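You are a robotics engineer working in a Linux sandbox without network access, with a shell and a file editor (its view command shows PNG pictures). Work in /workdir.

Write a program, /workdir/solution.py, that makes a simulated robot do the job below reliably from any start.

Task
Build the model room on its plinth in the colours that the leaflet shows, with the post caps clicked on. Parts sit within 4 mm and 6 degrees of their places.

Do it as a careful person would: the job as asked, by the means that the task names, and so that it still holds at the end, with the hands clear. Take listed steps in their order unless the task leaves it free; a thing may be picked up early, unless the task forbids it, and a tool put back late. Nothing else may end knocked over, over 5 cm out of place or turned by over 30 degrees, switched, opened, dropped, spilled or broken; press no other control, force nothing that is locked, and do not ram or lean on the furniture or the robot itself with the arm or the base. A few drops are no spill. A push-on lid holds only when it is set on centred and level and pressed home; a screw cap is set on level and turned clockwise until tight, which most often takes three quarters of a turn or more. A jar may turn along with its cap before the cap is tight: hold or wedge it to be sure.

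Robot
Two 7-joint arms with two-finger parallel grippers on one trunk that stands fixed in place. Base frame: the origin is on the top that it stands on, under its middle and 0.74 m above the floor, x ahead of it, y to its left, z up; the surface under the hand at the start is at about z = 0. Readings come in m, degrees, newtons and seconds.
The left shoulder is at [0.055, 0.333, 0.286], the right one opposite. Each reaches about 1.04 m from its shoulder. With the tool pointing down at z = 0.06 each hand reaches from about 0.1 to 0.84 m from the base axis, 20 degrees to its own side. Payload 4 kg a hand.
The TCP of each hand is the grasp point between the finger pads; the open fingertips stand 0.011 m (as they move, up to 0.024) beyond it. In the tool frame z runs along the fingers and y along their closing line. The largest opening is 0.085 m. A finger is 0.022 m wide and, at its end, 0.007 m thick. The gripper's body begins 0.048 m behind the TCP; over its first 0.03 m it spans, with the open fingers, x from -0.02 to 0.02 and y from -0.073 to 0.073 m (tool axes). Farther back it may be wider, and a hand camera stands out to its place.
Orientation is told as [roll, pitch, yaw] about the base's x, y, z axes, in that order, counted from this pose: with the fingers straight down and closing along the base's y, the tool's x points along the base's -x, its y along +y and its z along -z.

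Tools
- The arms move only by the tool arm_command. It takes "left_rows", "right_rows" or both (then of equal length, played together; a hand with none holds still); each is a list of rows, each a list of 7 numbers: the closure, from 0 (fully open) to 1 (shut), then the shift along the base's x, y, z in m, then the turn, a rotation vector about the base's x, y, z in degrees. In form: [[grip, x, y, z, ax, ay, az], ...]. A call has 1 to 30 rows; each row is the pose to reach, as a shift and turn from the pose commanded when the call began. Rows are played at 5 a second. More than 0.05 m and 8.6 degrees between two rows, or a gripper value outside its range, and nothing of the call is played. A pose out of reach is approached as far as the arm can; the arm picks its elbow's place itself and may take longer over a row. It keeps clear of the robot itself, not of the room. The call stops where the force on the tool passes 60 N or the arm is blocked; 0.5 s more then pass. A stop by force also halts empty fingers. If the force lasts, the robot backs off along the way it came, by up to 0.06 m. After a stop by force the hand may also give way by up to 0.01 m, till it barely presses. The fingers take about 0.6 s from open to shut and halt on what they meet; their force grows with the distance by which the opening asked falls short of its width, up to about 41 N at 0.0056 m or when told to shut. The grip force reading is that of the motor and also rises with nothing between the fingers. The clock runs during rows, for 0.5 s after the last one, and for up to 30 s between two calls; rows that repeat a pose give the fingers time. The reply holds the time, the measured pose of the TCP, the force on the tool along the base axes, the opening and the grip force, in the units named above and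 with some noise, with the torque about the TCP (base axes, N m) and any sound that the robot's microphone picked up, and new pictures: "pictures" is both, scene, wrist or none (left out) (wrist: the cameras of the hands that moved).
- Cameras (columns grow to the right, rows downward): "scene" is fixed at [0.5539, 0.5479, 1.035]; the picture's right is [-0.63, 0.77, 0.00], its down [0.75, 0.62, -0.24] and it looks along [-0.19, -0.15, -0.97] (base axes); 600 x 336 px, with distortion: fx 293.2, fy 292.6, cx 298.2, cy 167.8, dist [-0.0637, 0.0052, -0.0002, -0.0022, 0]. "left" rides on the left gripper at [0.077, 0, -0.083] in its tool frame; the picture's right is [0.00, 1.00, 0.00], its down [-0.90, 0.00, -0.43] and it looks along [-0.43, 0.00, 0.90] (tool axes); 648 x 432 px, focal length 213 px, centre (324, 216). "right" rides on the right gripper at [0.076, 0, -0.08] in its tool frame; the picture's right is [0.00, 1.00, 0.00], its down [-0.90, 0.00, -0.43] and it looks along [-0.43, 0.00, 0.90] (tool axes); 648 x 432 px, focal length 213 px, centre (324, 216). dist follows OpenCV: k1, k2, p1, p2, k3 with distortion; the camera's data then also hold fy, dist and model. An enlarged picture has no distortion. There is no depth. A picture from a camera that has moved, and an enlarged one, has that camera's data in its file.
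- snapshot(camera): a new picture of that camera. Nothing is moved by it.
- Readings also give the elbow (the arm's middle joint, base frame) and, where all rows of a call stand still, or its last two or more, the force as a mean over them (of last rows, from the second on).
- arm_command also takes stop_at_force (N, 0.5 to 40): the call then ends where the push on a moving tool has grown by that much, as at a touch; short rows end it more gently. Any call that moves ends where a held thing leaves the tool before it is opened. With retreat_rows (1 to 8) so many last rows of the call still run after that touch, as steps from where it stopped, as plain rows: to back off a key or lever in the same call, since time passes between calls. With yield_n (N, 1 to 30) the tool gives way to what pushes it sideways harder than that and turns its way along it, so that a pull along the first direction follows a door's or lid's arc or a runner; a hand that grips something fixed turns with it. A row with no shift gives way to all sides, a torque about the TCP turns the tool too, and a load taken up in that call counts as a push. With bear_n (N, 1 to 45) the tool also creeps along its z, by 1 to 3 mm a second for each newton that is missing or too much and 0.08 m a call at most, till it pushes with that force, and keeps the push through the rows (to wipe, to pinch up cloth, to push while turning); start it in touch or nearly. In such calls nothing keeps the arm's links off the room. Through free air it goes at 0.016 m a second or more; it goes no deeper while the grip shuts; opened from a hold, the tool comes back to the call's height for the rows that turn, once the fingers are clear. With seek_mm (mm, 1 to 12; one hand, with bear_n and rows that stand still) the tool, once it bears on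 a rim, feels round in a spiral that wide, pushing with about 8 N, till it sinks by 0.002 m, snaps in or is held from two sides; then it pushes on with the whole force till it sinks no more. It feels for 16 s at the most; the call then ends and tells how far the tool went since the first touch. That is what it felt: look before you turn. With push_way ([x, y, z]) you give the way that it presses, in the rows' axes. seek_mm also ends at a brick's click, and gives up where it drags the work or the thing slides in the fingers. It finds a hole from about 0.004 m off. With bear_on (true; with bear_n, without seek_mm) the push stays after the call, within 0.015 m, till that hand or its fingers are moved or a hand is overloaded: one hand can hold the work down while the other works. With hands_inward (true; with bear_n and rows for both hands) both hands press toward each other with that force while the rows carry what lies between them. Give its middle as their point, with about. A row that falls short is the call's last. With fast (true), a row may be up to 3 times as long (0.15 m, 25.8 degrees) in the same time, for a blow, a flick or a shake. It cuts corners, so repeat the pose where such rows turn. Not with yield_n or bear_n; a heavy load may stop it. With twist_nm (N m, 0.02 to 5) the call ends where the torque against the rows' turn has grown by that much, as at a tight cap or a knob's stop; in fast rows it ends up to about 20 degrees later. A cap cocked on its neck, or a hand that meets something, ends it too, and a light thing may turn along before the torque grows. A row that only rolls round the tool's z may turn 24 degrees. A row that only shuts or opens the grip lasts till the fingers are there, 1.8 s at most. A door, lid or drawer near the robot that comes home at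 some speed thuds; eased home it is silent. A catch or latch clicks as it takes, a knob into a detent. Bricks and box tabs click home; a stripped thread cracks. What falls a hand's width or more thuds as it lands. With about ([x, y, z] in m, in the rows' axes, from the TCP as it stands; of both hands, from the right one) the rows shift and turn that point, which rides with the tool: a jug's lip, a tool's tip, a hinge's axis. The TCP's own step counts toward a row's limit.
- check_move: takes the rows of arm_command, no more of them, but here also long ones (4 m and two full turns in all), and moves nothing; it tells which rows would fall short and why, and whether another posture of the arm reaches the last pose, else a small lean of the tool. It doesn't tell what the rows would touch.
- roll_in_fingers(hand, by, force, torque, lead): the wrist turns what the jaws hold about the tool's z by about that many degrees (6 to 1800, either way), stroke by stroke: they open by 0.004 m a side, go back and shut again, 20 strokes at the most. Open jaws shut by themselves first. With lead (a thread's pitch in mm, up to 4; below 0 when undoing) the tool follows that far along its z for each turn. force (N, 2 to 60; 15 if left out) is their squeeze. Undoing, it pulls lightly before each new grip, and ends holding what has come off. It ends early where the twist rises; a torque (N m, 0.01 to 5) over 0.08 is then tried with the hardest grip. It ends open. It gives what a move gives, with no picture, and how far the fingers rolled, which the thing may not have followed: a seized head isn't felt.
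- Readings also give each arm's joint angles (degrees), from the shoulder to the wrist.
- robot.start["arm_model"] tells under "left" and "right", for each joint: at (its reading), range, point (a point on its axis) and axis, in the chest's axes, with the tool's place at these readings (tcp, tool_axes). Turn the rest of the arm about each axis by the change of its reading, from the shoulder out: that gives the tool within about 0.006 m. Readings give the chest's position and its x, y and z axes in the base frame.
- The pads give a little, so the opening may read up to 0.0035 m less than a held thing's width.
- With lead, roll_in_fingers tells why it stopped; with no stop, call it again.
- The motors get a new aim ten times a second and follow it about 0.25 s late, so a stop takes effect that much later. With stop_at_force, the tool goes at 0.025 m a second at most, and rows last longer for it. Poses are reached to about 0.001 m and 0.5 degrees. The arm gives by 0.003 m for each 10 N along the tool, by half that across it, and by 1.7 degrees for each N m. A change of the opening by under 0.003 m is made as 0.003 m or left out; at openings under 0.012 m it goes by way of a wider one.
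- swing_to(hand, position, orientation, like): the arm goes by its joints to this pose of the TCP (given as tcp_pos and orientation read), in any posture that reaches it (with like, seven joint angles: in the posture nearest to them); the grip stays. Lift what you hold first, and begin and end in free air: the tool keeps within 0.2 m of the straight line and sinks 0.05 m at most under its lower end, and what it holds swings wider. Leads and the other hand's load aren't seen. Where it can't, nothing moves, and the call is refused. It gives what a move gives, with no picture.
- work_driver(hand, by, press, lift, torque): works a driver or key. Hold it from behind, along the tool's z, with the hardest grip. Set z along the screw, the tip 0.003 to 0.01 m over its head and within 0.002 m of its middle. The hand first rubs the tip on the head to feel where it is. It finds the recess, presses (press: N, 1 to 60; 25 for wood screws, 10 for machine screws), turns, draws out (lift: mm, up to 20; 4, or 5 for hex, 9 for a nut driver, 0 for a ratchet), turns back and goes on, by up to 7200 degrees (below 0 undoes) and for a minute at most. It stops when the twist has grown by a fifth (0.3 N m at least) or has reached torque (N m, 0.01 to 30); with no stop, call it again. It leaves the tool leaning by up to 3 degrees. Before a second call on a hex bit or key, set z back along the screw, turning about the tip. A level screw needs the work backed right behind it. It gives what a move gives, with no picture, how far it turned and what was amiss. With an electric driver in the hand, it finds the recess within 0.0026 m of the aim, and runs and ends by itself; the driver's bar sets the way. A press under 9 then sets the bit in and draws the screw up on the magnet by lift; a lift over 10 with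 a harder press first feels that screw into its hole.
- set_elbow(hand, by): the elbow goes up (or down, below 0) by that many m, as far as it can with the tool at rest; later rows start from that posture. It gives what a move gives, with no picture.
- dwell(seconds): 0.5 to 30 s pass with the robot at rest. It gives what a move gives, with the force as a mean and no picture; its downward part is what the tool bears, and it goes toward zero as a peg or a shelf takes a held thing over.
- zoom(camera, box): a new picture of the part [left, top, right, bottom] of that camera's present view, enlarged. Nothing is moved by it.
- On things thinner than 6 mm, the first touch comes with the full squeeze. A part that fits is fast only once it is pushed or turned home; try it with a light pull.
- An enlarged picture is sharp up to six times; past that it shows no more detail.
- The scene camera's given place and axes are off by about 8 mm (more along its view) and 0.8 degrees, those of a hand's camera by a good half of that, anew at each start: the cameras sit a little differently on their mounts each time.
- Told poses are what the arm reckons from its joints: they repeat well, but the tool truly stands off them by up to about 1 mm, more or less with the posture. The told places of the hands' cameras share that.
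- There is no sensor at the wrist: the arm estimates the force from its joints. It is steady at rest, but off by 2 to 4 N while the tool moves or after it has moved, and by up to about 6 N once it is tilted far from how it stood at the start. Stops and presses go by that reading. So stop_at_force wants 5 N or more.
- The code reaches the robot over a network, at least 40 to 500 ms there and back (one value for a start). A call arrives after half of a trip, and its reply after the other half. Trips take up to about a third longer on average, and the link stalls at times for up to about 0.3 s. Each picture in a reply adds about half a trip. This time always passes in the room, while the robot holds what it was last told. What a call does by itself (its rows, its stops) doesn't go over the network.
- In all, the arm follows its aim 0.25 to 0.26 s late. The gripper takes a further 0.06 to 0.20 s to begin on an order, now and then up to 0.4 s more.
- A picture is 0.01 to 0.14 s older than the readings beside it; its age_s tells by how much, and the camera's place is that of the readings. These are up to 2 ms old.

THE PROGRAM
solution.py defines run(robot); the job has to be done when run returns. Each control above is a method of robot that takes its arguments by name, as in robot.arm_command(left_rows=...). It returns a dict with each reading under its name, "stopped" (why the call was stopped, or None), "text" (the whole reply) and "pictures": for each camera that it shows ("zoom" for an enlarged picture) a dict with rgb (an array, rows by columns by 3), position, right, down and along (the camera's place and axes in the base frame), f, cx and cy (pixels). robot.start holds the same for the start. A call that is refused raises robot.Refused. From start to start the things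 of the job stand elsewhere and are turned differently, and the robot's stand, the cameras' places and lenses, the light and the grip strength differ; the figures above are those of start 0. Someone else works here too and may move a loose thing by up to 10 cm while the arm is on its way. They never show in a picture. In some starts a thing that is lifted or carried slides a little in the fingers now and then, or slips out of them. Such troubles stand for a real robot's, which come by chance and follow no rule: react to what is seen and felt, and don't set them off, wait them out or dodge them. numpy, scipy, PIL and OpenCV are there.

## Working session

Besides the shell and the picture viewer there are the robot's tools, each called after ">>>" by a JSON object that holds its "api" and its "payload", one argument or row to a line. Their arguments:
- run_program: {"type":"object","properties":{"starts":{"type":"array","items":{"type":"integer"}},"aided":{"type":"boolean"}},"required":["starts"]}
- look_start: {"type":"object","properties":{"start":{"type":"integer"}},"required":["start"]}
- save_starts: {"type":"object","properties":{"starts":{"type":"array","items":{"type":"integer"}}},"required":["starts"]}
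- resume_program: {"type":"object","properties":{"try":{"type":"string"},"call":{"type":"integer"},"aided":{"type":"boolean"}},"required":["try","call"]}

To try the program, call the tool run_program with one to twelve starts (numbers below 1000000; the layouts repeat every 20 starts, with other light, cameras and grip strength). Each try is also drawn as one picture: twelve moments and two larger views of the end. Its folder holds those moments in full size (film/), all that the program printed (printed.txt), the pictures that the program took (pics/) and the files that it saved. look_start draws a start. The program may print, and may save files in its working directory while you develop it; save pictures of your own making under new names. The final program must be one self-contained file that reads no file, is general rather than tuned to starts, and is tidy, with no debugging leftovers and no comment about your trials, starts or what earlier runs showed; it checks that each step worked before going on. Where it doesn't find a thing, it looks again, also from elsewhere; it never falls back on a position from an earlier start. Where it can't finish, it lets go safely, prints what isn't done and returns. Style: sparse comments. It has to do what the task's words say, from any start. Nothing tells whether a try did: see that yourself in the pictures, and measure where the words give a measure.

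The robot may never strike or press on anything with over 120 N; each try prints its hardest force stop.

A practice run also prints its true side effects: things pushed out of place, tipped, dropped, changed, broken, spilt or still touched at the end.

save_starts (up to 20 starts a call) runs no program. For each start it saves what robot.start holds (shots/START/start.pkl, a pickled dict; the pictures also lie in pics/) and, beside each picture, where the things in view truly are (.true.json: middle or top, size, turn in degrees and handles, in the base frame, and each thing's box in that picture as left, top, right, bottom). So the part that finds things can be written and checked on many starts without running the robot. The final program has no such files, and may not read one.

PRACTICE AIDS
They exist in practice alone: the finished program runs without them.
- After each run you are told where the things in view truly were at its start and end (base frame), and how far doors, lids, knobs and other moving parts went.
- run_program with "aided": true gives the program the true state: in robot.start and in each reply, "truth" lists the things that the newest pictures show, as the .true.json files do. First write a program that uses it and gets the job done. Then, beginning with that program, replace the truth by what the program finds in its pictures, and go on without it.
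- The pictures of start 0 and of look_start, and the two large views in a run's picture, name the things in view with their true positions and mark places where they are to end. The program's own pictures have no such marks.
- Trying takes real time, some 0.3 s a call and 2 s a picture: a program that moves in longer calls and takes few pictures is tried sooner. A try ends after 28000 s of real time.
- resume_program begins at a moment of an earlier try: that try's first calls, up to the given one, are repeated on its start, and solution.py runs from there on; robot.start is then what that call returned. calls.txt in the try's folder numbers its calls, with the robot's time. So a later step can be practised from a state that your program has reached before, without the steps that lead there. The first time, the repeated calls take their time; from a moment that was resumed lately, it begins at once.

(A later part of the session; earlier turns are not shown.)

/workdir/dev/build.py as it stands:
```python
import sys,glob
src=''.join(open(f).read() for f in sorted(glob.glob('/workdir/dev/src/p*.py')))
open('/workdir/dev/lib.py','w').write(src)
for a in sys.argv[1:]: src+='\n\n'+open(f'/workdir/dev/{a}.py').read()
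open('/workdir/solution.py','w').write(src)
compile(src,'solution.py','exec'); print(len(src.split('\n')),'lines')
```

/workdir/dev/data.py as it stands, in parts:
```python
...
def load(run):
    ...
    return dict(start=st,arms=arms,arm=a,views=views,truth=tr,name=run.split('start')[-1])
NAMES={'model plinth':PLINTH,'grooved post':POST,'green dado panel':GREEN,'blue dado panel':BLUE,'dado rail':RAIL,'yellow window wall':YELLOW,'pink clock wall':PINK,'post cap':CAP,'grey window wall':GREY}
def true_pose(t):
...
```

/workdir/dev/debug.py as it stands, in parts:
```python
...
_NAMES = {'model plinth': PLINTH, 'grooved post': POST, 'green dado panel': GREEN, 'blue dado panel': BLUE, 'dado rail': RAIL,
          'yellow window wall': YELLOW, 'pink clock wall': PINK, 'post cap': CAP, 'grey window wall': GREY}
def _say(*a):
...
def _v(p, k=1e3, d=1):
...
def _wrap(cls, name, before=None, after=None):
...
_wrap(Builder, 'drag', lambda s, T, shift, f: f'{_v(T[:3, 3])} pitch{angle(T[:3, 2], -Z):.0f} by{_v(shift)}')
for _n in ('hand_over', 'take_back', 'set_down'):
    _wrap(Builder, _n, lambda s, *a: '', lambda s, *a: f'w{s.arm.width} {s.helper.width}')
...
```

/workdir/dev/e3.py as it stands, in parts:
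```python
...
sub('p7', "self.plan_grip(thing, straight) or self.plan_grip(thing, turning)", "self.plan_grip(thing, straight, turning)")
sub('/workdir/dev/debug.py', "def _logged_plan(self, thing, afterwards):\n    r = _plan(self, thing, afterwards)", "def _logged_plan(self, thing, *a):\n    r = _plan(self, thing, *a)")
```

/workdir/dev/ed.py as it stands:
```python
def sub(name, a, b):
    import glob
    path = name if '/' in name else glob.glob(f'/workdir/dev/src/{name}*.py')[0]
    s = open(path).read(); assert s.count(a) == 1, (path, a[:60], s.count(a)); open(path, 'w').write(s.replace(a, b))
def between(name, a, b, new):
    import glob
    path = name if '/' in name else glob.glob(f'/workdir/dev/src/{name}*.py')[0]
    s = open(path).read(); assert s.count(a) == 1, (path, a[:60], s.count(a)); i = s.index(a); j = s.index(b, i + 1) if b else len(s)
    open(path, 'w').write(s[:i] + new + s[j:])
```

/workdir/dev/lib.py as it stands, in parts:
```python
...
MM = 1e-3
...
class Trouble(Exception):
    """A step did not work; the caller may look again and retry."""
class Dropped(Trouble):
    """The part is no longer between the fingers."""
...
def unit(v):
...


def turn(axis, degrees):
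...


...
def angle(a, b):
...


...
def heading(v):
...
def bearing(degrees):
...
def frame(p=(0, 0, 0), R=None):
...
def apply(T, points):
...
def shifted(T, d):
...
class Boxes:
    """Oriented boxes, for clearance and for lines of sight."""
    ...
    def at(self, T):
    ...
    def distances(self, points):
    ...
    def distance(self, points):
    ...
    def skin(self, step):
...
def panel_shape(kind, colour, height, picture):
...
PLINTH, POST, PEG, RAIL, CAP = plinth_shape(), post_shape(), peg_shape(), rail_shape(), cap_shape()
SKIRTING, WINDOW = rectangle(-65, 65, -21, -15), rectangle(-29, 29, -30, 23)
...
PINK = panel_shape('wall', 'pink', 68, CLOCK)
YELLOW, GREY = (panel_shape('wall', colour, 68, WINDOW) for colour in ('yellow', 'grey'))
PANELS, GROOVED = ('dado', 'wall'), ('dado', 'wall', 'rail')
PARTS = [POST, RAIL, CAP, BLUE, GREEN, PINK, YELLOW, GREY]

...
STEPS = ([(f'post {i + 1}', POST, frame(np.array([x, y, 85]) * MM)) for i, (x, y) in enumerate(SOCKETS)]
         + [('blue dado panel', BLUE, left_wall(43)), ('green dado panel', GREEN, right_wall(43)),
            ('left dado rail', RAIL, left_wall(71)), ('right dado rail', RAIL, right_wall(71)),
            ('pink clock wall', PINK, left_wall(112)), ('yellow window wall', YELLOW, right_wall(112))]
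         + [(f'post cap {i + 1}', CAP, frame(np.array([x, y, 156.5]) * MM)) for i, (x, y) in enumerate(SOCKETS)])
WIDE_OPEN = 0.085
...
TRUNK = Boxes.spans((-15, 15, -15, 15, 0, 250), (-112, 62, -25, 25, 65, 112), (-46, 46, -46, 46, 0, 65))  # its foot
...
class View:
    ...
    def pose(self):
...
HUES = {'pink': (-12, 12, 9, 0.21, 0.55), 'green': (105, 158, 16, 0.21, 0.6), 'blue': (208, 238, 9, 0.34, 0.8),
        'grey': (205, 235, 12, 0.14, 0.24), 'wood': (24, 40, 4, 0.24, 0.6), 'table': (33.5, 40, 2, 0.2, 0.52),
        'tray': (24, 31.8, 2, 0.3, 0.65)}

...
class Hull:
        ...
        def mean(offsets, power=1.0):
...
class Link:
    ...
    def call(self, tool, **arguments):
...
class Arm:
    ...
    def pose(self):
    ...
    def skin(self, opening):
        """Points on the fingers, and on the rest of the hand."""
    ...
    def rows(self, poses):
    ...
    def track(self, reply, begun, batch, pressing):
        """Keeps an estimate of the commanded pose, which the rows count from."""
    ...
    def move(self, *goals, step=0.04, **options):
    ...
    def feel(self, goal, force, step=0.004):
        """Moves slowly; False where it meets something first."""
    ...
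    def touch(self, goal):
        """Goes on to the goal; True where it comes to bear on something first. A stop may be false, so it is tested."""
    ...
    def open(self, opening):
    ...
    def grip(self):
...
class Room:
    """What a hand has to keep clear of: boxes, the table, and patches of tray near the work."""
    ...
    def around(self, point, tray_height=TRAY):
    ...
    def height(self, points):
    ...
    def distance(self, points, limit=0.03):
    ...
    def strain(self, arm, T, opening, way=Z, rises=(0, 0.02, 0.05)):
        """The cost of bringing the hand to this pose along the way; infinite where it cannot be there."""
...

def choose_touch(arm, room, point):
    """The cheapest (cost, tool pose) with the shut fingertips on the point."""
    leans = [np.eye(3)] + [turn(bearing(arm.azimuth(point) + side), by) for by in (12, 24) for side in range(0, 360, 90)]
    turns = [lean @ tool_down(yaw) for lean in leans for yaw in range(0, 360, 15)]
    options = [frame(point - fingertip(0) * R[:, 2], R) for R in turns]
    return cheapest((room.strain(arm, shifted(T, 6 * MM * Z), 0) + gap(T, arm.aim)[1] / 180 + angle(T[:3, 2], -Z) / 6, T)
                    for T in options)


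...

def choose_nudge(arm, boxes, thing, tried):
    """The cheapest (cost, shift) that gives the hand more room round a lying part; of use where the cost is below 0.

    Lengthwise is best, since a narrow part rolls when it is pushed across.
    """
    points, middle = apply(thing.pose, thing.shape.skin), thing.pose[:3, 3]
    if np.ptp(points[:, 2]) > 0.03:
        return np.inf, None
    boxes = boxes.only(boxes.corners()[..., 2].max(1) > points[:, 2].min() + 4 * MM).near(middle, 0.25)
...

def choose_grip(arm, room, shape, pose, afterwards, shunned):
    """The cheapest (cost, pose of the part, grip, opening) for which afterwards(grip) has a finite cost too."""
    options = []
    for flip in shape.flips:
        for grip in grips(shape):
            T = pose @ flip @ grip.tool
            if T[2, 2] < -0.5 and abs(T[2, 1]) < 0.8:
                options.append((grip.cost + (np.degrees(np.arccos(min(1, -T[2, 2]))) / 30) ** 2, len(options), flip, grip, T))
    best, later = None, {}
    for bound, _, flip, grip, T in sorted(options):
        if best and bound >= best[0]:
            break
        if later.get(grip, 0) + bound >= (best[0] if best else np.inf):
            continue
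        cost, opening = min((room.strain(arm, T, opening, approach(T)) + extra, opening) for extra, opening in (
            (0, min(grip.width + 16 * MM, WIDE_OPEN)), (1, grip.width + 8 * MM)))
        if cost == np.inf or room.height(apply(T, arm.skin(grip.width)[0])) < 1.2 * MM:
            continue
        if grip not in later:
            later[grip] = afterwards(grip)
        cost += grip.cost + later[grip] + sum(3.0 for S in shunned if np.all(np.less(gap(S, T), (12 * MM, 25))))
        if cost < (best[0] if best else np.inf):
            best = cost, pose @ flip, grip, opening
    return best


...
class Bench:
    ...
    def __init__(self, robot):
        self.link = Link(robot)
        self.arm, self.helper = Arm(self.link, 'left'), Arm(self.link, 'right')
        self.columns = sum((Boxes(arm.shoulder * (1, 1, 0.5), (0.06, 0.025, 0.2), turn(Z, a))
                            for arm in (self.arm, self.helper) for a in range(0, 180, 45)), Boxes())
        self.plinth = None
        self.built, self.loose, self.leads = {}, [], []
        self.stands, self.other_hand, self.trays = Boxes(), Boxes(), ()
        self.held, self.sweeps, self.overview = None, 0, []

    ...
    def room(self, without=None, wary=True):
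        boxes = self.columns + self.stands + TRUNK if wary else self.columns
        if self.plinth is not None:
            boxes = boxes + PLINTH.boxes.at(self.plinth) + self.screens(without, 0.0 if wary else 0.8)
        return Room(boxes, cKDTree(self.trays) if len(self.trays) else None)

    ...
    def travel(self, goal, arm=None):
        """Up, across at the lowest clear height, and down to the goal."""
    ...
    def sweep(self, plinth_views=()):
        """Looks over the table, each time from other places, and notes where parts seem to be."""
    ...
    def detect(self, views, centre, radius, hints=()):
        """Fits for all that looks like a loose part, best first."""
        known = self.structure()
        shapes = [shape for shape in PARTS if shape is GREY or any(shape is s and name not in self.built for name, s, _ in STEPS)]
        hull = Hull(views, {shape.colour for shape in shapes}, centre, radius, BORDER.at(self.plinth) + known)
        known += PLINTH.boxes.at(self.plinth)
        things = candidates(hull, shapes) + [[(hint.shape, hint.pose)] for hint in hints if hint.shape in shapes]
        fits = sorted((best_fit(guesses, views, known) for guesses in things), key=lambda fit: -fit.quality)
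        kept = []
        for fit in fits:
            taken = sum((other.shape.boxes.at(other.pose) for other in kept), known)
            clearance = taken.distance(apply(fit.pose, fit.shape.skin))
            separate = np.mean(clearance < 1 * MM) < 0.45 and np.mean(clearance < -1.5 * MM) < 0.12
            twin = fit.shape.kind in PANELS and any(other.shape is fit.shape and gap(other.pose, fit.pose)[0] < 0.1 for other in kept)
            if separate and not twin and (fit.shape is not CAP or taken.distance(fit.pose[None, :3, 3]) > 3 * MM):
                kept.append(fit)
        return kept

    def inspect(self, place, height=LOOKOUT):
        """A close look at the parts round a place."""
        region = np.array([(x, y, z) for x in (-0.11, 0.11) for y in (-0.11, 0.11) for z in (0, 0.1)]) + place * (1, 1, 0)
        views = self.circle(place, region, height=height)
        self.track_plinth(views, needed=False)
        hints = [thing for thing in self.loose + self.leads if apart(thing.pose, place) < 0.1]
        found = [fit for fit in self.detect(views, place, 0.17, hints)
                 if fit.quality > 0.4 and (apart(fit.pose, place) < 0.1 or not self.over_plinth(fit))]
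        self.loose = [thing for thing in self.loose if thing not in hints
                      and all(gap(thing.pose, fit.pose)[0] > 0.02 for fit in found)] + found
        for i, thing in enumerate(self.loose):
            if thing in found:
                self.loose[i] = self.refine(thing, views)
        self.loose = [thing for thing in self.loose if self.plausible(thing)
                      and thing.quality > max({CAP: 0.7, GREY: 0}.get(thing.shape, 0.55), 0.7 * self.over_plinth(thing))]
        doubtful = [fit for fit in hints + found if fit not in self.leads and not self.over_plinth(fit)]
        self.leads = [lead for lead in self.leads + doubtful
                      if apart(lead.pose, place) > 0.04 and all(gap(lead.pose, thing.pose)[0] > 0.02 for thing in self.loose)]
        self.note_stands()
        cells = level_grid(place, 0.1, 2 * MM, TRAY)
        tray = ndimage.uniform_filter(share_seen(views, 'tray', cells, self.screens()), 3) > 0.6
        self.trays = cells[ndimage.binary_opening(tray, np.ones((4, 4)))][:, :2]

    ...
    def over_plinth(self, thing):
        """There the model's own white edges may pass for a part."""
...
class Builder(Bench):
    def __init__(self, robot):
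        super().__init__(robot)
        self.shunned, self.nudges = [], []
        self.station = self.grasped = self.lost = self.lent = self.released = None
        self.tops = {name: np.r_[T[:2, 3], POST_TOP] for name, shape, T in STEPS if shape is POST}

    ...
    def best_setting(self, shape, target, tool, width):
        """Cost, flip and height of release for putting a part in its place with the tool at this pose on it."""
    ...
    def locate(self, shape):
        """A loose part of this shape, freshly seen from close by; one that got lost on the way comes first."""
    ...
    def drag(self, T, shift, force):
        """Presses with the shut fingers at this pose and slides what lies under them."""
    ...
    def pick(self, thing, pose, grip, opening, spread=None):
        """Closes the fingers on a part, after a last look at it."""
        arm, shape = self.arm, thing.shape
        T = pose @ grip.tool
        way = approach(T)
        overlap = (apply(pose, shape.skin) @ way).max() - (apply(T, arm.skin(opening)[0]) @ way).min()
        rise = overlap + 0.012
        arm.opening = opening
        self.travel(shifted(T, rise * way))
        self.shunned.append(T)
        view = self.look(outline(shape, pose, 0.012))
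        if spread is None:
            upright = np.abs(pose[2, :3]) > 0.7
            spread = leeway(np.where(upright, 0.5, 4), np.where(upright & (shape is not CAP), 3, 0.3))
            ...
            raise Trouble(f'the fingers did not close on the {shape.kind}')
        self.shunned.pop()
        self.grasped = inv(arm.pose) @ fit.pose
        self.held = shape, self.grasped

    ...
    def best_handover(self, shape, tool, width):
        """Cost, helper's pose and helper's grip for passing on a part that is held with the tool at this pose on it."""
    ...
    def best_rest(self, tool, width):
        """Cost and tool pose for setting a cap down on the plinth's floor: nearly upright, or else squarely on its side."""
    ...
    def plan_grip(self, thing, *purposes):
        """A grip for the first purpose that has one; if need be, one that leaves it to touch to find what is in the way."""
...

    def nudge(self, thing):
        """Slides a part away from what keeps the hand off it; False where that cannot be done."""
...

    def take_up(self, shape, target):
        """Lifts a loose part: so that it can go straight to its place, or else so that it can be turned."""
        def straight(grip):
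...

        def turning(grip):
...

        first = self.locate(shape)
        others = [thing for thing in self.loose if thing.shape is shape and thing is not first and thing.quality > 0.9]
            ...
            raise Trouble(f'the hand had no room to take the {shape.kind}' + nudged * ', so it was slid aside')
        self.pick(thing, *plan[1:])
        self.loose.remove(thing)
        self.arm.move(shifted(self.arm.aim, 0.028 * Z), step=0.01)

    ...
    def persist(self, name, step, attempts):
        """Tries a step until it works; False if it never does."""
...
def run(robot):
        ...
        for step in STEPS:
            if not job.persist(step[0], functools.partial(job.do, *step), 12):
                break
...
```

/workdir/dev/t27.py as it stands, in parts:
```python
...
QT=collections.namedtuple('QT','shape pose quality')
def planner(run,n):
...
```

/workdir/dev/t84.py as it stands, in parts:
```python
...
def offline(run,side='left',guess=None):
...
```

```bash
cd /workdir/dev; python3 - <<'E'
from ed import *
between('p5', 'def choose_nudge(', 'def choose_grip(', '''def nudges(thing, boxes):
    """(cost, shift) for short moves of a part that stay clear of the boxes; pushed across, a narrow part may roll."""
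    def gaps(shift):
        return boxes.distances(apply(thing.pose, thing.shape.skin) + shift).min(1)

    along, least = heading(thing.pose[:3, thing.shape.size.argmax()]), np.minimum(gaps(0), 2 * MM) - 2 * MM
    for side, length in [*itertools.product((0, 180), (0.025, 0.05)), *itertools.product((90, -90), (0.02, 0.04))]:
        shift = length * bearing(along + side)
        if all(np.all(gaps(share * shift) > least) for share in np.linspace(0.1, 1, 10)):
            yield 20 * length + 3 * (side in (90, -90)), shift


''')
sub('p5', '''def choose_touch(arm, room, point):
    """The cheapest (cost, tool pose) with the shut fingertips on the point."""''', '''def choose_touch(arm, room, point, above=6 * MM):
    """The cheapest (cost, tool pose) with the shut fingertips on the point, and room for them from that height up."""''')
sub('p5', "room.strain(arm, shifted(T, 6 * MM * Z), 0)", "room.strain(arm, shifted(T, above * Z), 0)")
between('p7', '    def nudge(self', '    def take_up(self', '''    def note_prop(self, thing):
        """A panel that leans steeply has something behind its upper edge, whether or not that was seen."""
        pose, (length, thickness, height) = thing.pose, thing.shape.size
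        up, points = pose[:3, 2] * np.sign(pose[2, 2]), apply(pose, thing.shape.skin)
        if thing.shape.kind in PANELS and 0.35 < up[2] < 0.94 and abs(pose[2, 0]) < 0.3 and pose[2, 3] > 0.03:
            if self.room(thing, wary=False).boxes.distance(points[points[:, 2] > pose[2, 3]]).min() > 4 * MM:
                top = pose[:3, 3] + height / 2 * up
                self.prop = Boxes((0, thickness, 0), (length / 2, thickness / 2, top[2] + 8 * MM)).at(
                    frame(top * (1, 1, 0), turn(Z, heading(up) - 90)))

    def slide(self, points, shift, room):
        """Drags a part that lies flat; False where the hand has no room for that."""
        top = np.r_[points.mean(0)[:2], points[:, 2].max()] + 2 * MM * unit(shift)
        for above in (-1 * MM, 6 * MM):  # if they can, the fingertips bear on this part alone
            cost, T = choose_touch(self.arm, room, top, above)
            if cost < np.inf:
                self.drag(T, shift, 7)
                return True
        return False

    def shove(self, points, shift, room):
        """Pushes a part from behind; False where the hand has no room for that."""
        arm, way, middle = self.arm, unit(shift), points.mean(0)
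        cost, T = choose_touch(arm, room, middle + (((points - middle) @ way).min() - 0.021) * way, 0)
        if cost == np.inf:
            return False
        fingers, over = apply(T, arm.skin(0)[0]), (points[:, 2].max() - middle[2] + 0.012) * Z
        lead = (points @ way).min() - (fingers[fingers[:, 2] < middle[2] + 0.015] @ way).max()
        arm.opening = 0.0
        self.travel(shifted(T, over))
        if not arm.touch(T):
            arm.feel(shifted(T, lead * way + shift), 12)
            arm.move(shifted(arm.aim, -8 * MM * way))
        arm.move(shifted(arm.aim, over), step=0.01)
        return True

    def nudge(self, thing, purpose):
        """Moves a lying part, or a panel lengthwise, to where the hand can take it; False where there is no such move."""
        points, room = apply(thing.pose, thing.shape.skin), self.room(thing, wary=False).around(thing.pose[:3, 3], 0.0)
        lying, options = np.ptp(points[:, 2]) < 0.03, []
        for cost, shift in nudges(thing, room.boxes):
            if lying or (thing.shape.kind in PANELS and abs(unit(shift) @ thing.pose[:3, 0]) > 0.9):
                plan = choose_grip(self.arm, room, thing.shape, shifted(thing.pose, shift), purpose, ())
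                if plan:
                    options.append((plan[0] + cost + 4 * sum(angle(shift, tried) < 45 for tried in self.nudged), shift))
        for _, shift in sorted(options, key=lambda option: option[0]):
            on_the_way = Room(sum(((room.boxes + TRUNK).at(frame(-share * shift)) for share in (0, 0.6, 1.2)), Boxes()))
            if (self.slide if lying else self.shove)(points, shift, on_the_way):
                self.nudged.append(shift)
                self.lost, self.shunned = thing.pose[:3, 3] + shift, []
                return True
        return False

''')
between('p7', '        first = self.locate(shape)', '        self.pick(thing, *plan[1:])\n        self.loose.remove', '''        def either(grip):
            return min(straight(grip), turning(grip) + 2)

        first = self.locate(shape)
        self.note_prop(first)
        others = [thing for thing in self.loose if thing.shape is shape and thing is not first and thing.quality > 0.9]
        for thing in [first] + sorted(others, key=self.rank):
            plan = self.plan_grip(thing, straight, turning)
            if plan:
                break
        if not plan or len(self.shunned) > 4:
            if any(self.nudge(hemmed, either) for hemmed in [first] + others if hemmed.quality > 0.8):
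                raise Trouble(f'the {shape.kind} had to be slid clear first')
        if not plan:
            raise Trouble(f'the hand has no room to take the {shape.kind}')
''')
sub('p7', "        self.shunned.pop()\n", "        self.shunned, self.nudged, self.prop = [], [], Boxes()\n")
sub('p7', "self.shunned, self.nudges = [], []", "self.shunned, self.nudged = [], []")
sub('p7', "functools.partial(job.do, *step), 12)", "functools.partial(job.do, *step), 16)")
sub('p6', "self.stands, self.other_hand, self.trays = Boxes(), Boxes(), ()", "self.stands, self.prop, self.other_hand, self.trays = Boxes(), Boxes(), Boxes(), ()")
sub('p6', "boxes = self.columns + self.stands + TRUNK if wary else self.columns\n", "boxes = self.columns + self.prop + (self.stands + TRUNK if wary else Boxes())\n")
sub('p2', "YELLOW, GREY = (panel_shape('wall', colour, 68, WINDOW) for colour in ('yellow', 'grey'))", "YELLOW = panel_shape('wall', 'yellow', 68, WINDOW)")
sub('p2', "PINK, YELLOW, GREY]", "PINK, YELLOW]")
sub('p3', """        'grey': (205, 235, 12, 0.14, 0.24), 'wood': (24, 40, 4, 0.24, 0.6), 'table': (33.5, 40, 2, 0.2, 0.52),
        'tray': (24, 31.8, 2, 0.3, 0.65)}""", """        'wood': (24, 40, 4, 0.24, 0.6), 'table': (33.5, 40, 2, 0.2, 0.52), 'tray': (24, 31.8, 2, 0.3, 0.65)}""")
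sub('p6', "if shape is GREY or any(", "if any(")
sub('p6', "thing.quality > max({CAP: 0.7, GREY: 0}.get(thing.shape, 0.55), 0.7 * self.over_plinth(thing))]", "thing.quality > (0.7 if thing.shape is CAP or self.over_plinth(thing) else 0.55)]")
sub('/workdir/dev/debug.py', ", 'grey window wall': GREY}", "}")
sub('/workdir/dev/data.py', ",'grey window wall':GREY}", "}")
sub('/workdir/dev/debug.py', "for _n in ('hand_over',", "_wrap(Builder, 'shove', lambda s, p, shift, r: f'{_v(p.mean(0))} by{_v(shift)}', lambda s, r, *a: r)\nfor _n in ('hand_over',")
E
cd ..; python3 dev/build.py; cd dev; cat > t87.py <<'E'
from t84 import *
import time
def dry(b):
    b.drag=lambda T,s,f: print('   drag',np.round(T[:3,3]*1e3),round(heading(T[:3,0])),round(angle(T[:3,2],-Z)),np.round(s*1e3))
    b.travel=lambda T,arm=None: print('   travel',np.round(T[:3,3]*1e3),round(heading(T[:3,0])),round(angle(T[:3,2],-Z)))
    b.arm.touch=lambda T: False
    b.arm.feel=lambda T,f: print('   feel',np.round(T[:3,3]*1e3))
    b.arm.move=lambda *a,**k: True
def purpose(b,sh,target): return lambda g: min(b.best_setting(sh,target,g.tool,g.width)[0], 2+(b.best_rest(g.tool,g.width) if sh is CAP else b.best_handover(sh,g.tool,g.width))[0])
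if __name__=='__main__':
    b,V=offline('044_start320'); dry(b)
    b.plinth=frame((.387,.325,0),turn(Z,-13)); b.built={n:(s,T) for n,s,T in STEPS[:7]}
    th=QT(PINK,pickle.load(open('s320.pkl','rb'))[0],1); th=type('T',(),th._asdict())()
    b.loose=[th,QT(YELLOW,frame((.314,.101,.042),turn(Z,75)),1)]
    b.note_prop(th); print(b.prop.centre,b.prop.half,heading(b.prop.R[0,:,0]))
    t=time.time(); print(b.plan_grip(th,purpose(b,PINK,STEPS[7][2])),time.time()-t)
    for k in range(2): print(b.nudge(th,purpose(b,PINK,STEPS[7][2])),time.time()-t)
    for n in (248,257):
        b,th=planner('041_start317',n); dry(b); b.loose=[t for t in b.loose if t.pose[2,3]<.03 or t.shape is not RAIL]
        t=time.time()
        for k in range(3): print(b.nudge(th,purpose(b,RAIL,STEPS[5][2])),time.time()-t)
E
python3 t87.py
```

```text
2171 lines
[[0.35082067 0.09468398 0.        ]] [[0.065     0.003     0.0767062]] 75.39564742769258
(np.float64(16.635109793630726), array([[ 2.51967017e-01, -7.15930489e-01, -6.51119158e-01,
         3.78764864e-01],
       [ 9.67735808e-01,  1.86290160e-01,  1.69656657e-01,
         8.74027981e-02],
       [-1.65281791e-04, -6.72859207e-01,  7.39770546e-01,
         4.35540001e-02],
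       [ 0.00000000e+00,  0.00000000e+00,  0.00000000e+00,
         1.00000000e+00]]), <lib.Grip object at 0x7fa21ba7b930>, np.float64(0.084)) 2.1529953479766846
   travel [400. 171. 107.] -15 0
   feel [386. 115.  68.]
True 10.457950830459595
   travel [357.   4. 107.] 165 0
   feel [372.  60.  68.]
True 18.141743183135986
   drag [441. 591.  47.] 90 0 [-0. 50.  0.]
True 13.268007755279541
   drag [441. 587.  47.] 90 0 [  0. -50.   0.]
True 26.482892274856567
   drag [443. 589.  47.] 105 0 [20.  0.  0.]
True 39.43625545501709
   drag [423. 591.  47.] 90 0 [-2. 50.  0.]
True 15.63772463798523
   drag [423. 587.  47.] 90 0 [  2. -50.   0.]
True 31.034076690673828
   drag [421. 589.  47.] 90 0 [-20.  -1.   0.]
True 47.57824897766113
```

```bash
cd /workdir/dev; python3 - <<'E'
from ed import *
sub('p5', '''        if cost == np.inf or room.height(apply(T, arm.skin(grip.width)[0])) < 1.2 * MM:
            continue
''', '''        shut = apply(T, arm.skin(grip.width)[0])
        if cost == np.inf or room.height(shut) < 1.2 * MM or room.distance(shut) < 0.5 * MM:
            continue
''')
E
cd ..; python3 dev/build.py; cd dev; python3 t87.py | head -8; cat > resume.py <<'E'

def _run(robot):
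    robot.start['pictures'] = {s: robot.snapshot(camera=s)['pictures'][s] for s in ('left', 'right')}
    job = Builder(robot)
    job.arm.camera.error = np.array([[1.0, 0.00131, -0.00092, -0.00098], [-0.00131, 1.0, 0.00044, 0.00299], [0.00092, -0.00044, 1.0, -0.00415], [0.0, 0.0, 0.0, 1.0]])
    job.arm.camera.balance = np.array([0.97605896, 0.99250937, 1.0331384], np.float32)
    job.plinth = job.station = frame((.387, .325, 0), turn(Z, -13))
    job.built = {n: (s, T) for n, s, T in STEPS[:7]}
    job.arm.opening = job.arm.width
    job.sweep()
    for step in STEPS[7:9]:
        if not job.persist(step[0], functools.partial(job.do, *step), 12):
            break
    job.persist('hands', job.leave, 3)
E
python3 build.py debug resume; sed -n '288,298p' ../runs/044_start320/calls.txt | tr '\n' ';'
```

```text
2172 lines
[[0.35082067 0.09468398 0.        ]] [[0.065     0.003     0.0767062]] 75.39564742769258
None 6.667058706283569
   travel [400. 171. 107.] -15 0
   feel [386. 115.  68.]
True 15.582165479660034
   travel [357.   4. 107.] 165 0
   feel [372.  60.  68.]
True 24.755151510238647
2322 lines
288 633.3 s arm_command;289 636.3 s arm_command;290 637.4 s arm_command;291 638.7 s arm_command;292 640.4 s arm_command;293 641.3 s arm_command;294 642.4 s arm_command;295 643.5 s arm_command;296 646.5 s arm_command;297 646.7 s zoom;298 651.2 s arm_command;
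```

>>> {"api": "resume_program", "payload": {
  "try": "044_start320",
  "call": 295,
  "aided": true
}}

```text
start 320: the program ran to its end; ended at 854 s after 106 calls; force stops 0; side effects: none; picture: runs/045_start320/film.png
truly, at the start (base frame, m): model plinth middle [0.314, 0.338, 0.011], turned -12.0 degrees; grooved post middle [0.33, 0.536, 0.085], turned 90.0 degrees; grooved post middle [0.33, 0.59, 0.085], turned 90.0 degrees; grooved post middle [0.33, 0.644, 0.085], turned 90.0 degrees; green dado panel middle [0.442, 0.068, 0.029], turned 75.0 degrees; blue dado panel middle [0.484, 0.057, 0.029], turned 75.0 degrees; dado rail middle [0.445, 0.59, 0.015], turned 90.0 degrees; dado rail middle [0.49, 0.59, 0.015], turned 90.0 degrees; yellow window wall middle [0.314, 0.101, 0.042], turned 75.0 degrees; pink clock wall middle [0.399, 0.079, 0.042], turned 75.0 degrees; post cap middle [0.375, 0.536, 0.017], turned -103.0 degrees; post cap middle [0.29, 0.503, 0.009], turned -59.0 degrees; post cap middle [0.39, 0.646, 0.017], turned 90.0 degrees; grey window wall middle [0.357, 0.09, 0.042], turned 75.0 degrees; wall panel rack middle [0.399, 0.079, 0.01], turned 75.0 degrees; pump barrel middle [0.24, -0.1, 0.048], turned 90.0 degrees
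truly, at the end (base frame, m): model plinth middle [0.387, 0.325, 0.011], turned -13.0 degrees; grooved post middle [0.3, 0.27, 0.08], turned 77.0 degrees; grooved post middle [0.473, 0.379, 0.08], turned -103.0 degrees; grooved post middle [0.333, 0.411, 0.08], turned 77.0 degrees; green dado panel middle [0.403, 0.395, 0.043], turned 167.0 degrees; blue dado panel middle [0.317, 0.34, 0.043], turned -103.0 degrees; dado rail middle [0.403, 0.395, 0.071], turned -13.0 degrees; dado rail middle [0.317, 0.34, 0.071], turned 77.0 degrees; yellow window wall middle [0.403, 0.395, 0.112], turned 167.0 degrees; pink clock wall middle [0.317, 0.342, 0.112], turned -103.0 degrees; post cap middle [0.375, 0.536, 0.017], turned -103.0 degrees; post cap middle [0.29, 0.503, 0.009], turned -59.0 degrees; post cap middle [0.389, 0.646, 0.017], turned 90.0 degrees; dose collar middle [0.28, -0.255, 0.007], turned 90.0 degrees; plunger knob middle [0.277, -0.18, 0.013], turned 90.0 degrees; stirring paddle middle [0.135, -0.245, 0.061], turned 90.0 degrees
pink clock wall: the wall had to be slid clear first
```

```bash
cd /workdir; cut -c1-180 runs/045_start320/log.txt | head -40
```

```text
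[14] sweep -> cap/go1.13(389,645) wall/pi1.10(379,87) cap/go1.08(374,536) cap/go1.04(289,503) wall/ye1.03(313,102) cap/go0.47(128,-125)
[14] do =========== pink clock wall t=662 cpu=4
[21]  inspect -> 
       wall/pin q1.08 s0.92 n518 (378.7,87.1,42.9)y75.4t42.2 true(379,87,43)y75t43
       wall/yel q1.00 s0.76 n487 (313.1,101.4,42.4)y-104.7t0.0 true(314,101,42)y75t0
[21]  shove (378.7,87.1,42.9) by(-12.6,-48.4,0.0)
[26]  shove -> True
[26]  !! do Trouble('the wall had to be slid clear first')
[29] do =========== pink clock wall t=716 cpu=20
[35]  inspect -> 
       wall/pin q1.07 s0.90 n518 (366.3,39.2,43.3)y75.3t42.2 true(367,39,43)y75t43
       wall/yel q1.01 s0.76 n446 (313.1,101.0,41.6)y-104.6t0.0 true(314,101,42)y75t0
[35]  pick wall/pin q1.07 s0.90 n518 (366.3,39.2,43.3)y75.3t42.2 true(367,39,43)y75t43 grip(-46,0,28) pitch10 cost11.6 open22
[40]  pick -> w0.006
[45]  measure_hold -> wall/pin q1.15 s0.91 n168 (359.9,331.3,210.3)y-103.0t0.0 true(361,332,210)y-103t0 hold(-40.8,-0.2,35.4)(-0.1,10.2,-0.2)
[45]  measure_pegs -> (-71.8,71.8) (-72.0,-72.0)
[53]  slide_in -> True tcp(326.4,385.5,147.7) seat(326.1,385.8,139.5) (0.008,) true(316,341,120)y-103t0
[62]  find_in_place -> off(-0.2,1.2,-0.9)t0.7 seat(315.8,340.8,111.8) true(317,343,112)y-103t0
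[68]  press_home -> -1.3 clicks0 true(317,342,112)y-103t0
[68]  measure_pegs -> (-72.1,74.4) (72.2,72.0) (-72.0,-72.1)
[68] do =========== yellow window wall t=789 cpu=25
[74]  inspect -> 
       wall/yel q1.01 s0.78 n437 (313.4,100.8,43.4)y75.6t0.0 true(314,101,42)y75t0
[74]  pick wall/yel q1.01 s0.78 n437 (313.4,100.8,43.4)y75.6t0.0 true(314,101,42)y75t0 grip(-1,0,28) pitch10 cost0.9 open22
[80]  pick -> w0.006
[84]  measure_hold -> wall/yel q1.16 s0.91 n114 (391.6,352.3,209.0)y166.2t0.1 true(392,352,209)y166t0 hold(3.7,0.2,28.8)(-0.2,9.8,-0.1)
[84]  measure_pegs -> (-72.3,73.3) (72.0,72.0)
[94]  slide_in -> True tcp(403.7,394.6,141.2) seat(403.4,394.9,140.9) (0,) true(403,395,112)y167t0
[102]  find_in_place -> off(0.7,0.2,1.4)t1.1 seat(402.0,394.9,111.7) true(403,395,112)y167t0
[102]  measure_pegs -> (-71.9,72.3) (72.2,72.0) (-71.9,-72.4)
```

```bash
cd /workdir; python3 - <<'E'
import glob,re
n=0
for d in sorted(glob.glob('runs/0[234]*')):
    try: L=open(d+'/log.txt').read().split('\n')
    except: continue
    if int(d[5:8])<24: continue
    n+=1; step=''; last=''
    for i,l in enumerate(L):
        if '=========== ' in l: step=l.split('=========== ')[1].split(' t=')[0]
        if 'Dropped' in l:
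            k=int(l[1:l.index(']')]); prev=[p for p in L[:i] if re.search(r'pick ->|measure_hold ->|hand_over|take_back',p)][-1]
            pos=re.search(r'\(([-\d.]+),([-\d.]+),([-\d.]+)\)',L[i-1])
            print(d[5:],step,'|',prev.split()[1],k-int(prev[1:prev.index(']')]),pos and pos.group(0))
print(n)
E
```

```text
024_start8 blue dado panel | pick 1 (419.3,89.7,76.9)
025_start23 green dado panel | pick 1 (400.4,77.6,92.3)
025_start29 post cap 3 | pick 2 (438.5,593.9,211.4)
028_start21 blue dado panel | measure_hold 1 (422.5,376.9,204.3)
028_start21 blue dado panel | pick 1 (400.4,379.5,107.3)
028_start33 blue dado panel | hand_over 1 (398.4,-71.5,167.0)
028_start33 blue dado panel | hand_over 9 (397.5,-33.7,330.5)
028_start35 pink clock wall | pick 2 (325.8,116.9,247.4)
028_start36 pink clock wall | pick 2 (382.9,220.7,237.8)
029_start21 blue dado panel | measure_hold 8 (109.5,823.4,66.4)
029_start21 green dado panel | pick 1 None
029_start33 blue dado panel | pick 1 (435.5,106.1,77.7)
029_start37 green dado panel | pick 1 (405.9,75.0,91.9)
029_start43 pink clock wall | pick 7 (-10.1,590.2,319.7)
029_start43 pink clock wall | hand_over 1 (-45.9,625.7,242.9)
029_start48 green dado panel | measure_hold 1 (383.3,336.3,228.8)
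030_start61 green dado panel | pick 1 (32.0,637.9,92.3)
033_start64 left dado rail | pick 1 (440.0,589.6,63.1)
033_start76 pink clock wall | measure_hold 8 (-118.1,620.8,90.5)
039_start94 post 2 | pick 2 (327.3,465.6,307.1)
039_start94 yellow window wall | pick 9 (378.0,815.8,172.4)
039_start98 post 3 | pick 2 (450.7,303.0,226.1)
040_start301 green dado panel | pick 1 None
040_start303 post 3 | pick 3 (336.1,314.1,237.3)
040_start303 green dado panel | pick 1 (399.2,76.3,92.0)
041_start314 post cap 2 | pick 2 (338.6,516.8,232.8)
041_start317 green dado panel | pick 1 (405.4,75.1,92.3)
041_start317 left dado rail | pick 1 (394.9,572.5,64.1)
041_start318 green dado panel | pick 2 (379.2,76.0,117.4)
128
```

```bash
cd /workdir; cat > dev/stress.py <<'E'
_rng = np.random.default_rng()
_D = dict(left=None, step=None, count=0)
_take_up, _play, _do = Builder.take_up, Arm.play, Builder.do
def _marked_do(self, name, *a):
    if name != _D['step']:
        _D['step'], _D['want'] = name, _rng.random() < 0.36
    return _do(self, name, *a)
Builder.do = _marked_do
_pick2 = Builder.pick
def _marked_pick(self, *a):
    _pick2(self, *a)
    if _D.get('want') and not self.lent:
        _D['want'], _D['left'] = False, (int(_rng.integers(2, 4)) if _rng.random() < 0.35 else int(_rng.integers(4, 26)))
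Builder.pick = _marked_pick
def _dropping_play(self, poses, **options):
    if _D['left'] is None or not self.holding or options:
        return _play(self, poses, **options)
    if len(poses) < _D['left'] and (len(poses) < 5 or _D['left'] < 4):
        _D['left'] -= len(poses)
        return _play(self, poses)
    k = min(_D['left'], len(poses)); _D['left'] = None
    if k > 3: _play(self, poses[:k - 3])
    last = poses[max(0, k - 3):k]; rows = self.rows(last); begun = self.aim
    rows[-1][0] = 1 - (self.width + 0.006) / WIDE_OPEN
    self.track(self.link.call('arm_command', **{f'{self.side}_rows': rows}, pictures='none'), begun, last, False)
    _say('STRESS drop at', _v(self.pose[:3, 3], d=0))
    self.holding, self.opening = False, self.width
    raise Dropped('the part slipped out of the fingers')
Arm.play = _dropping_play
E
python3 dev/build.py debug stress
```

```text
2337 lines
```

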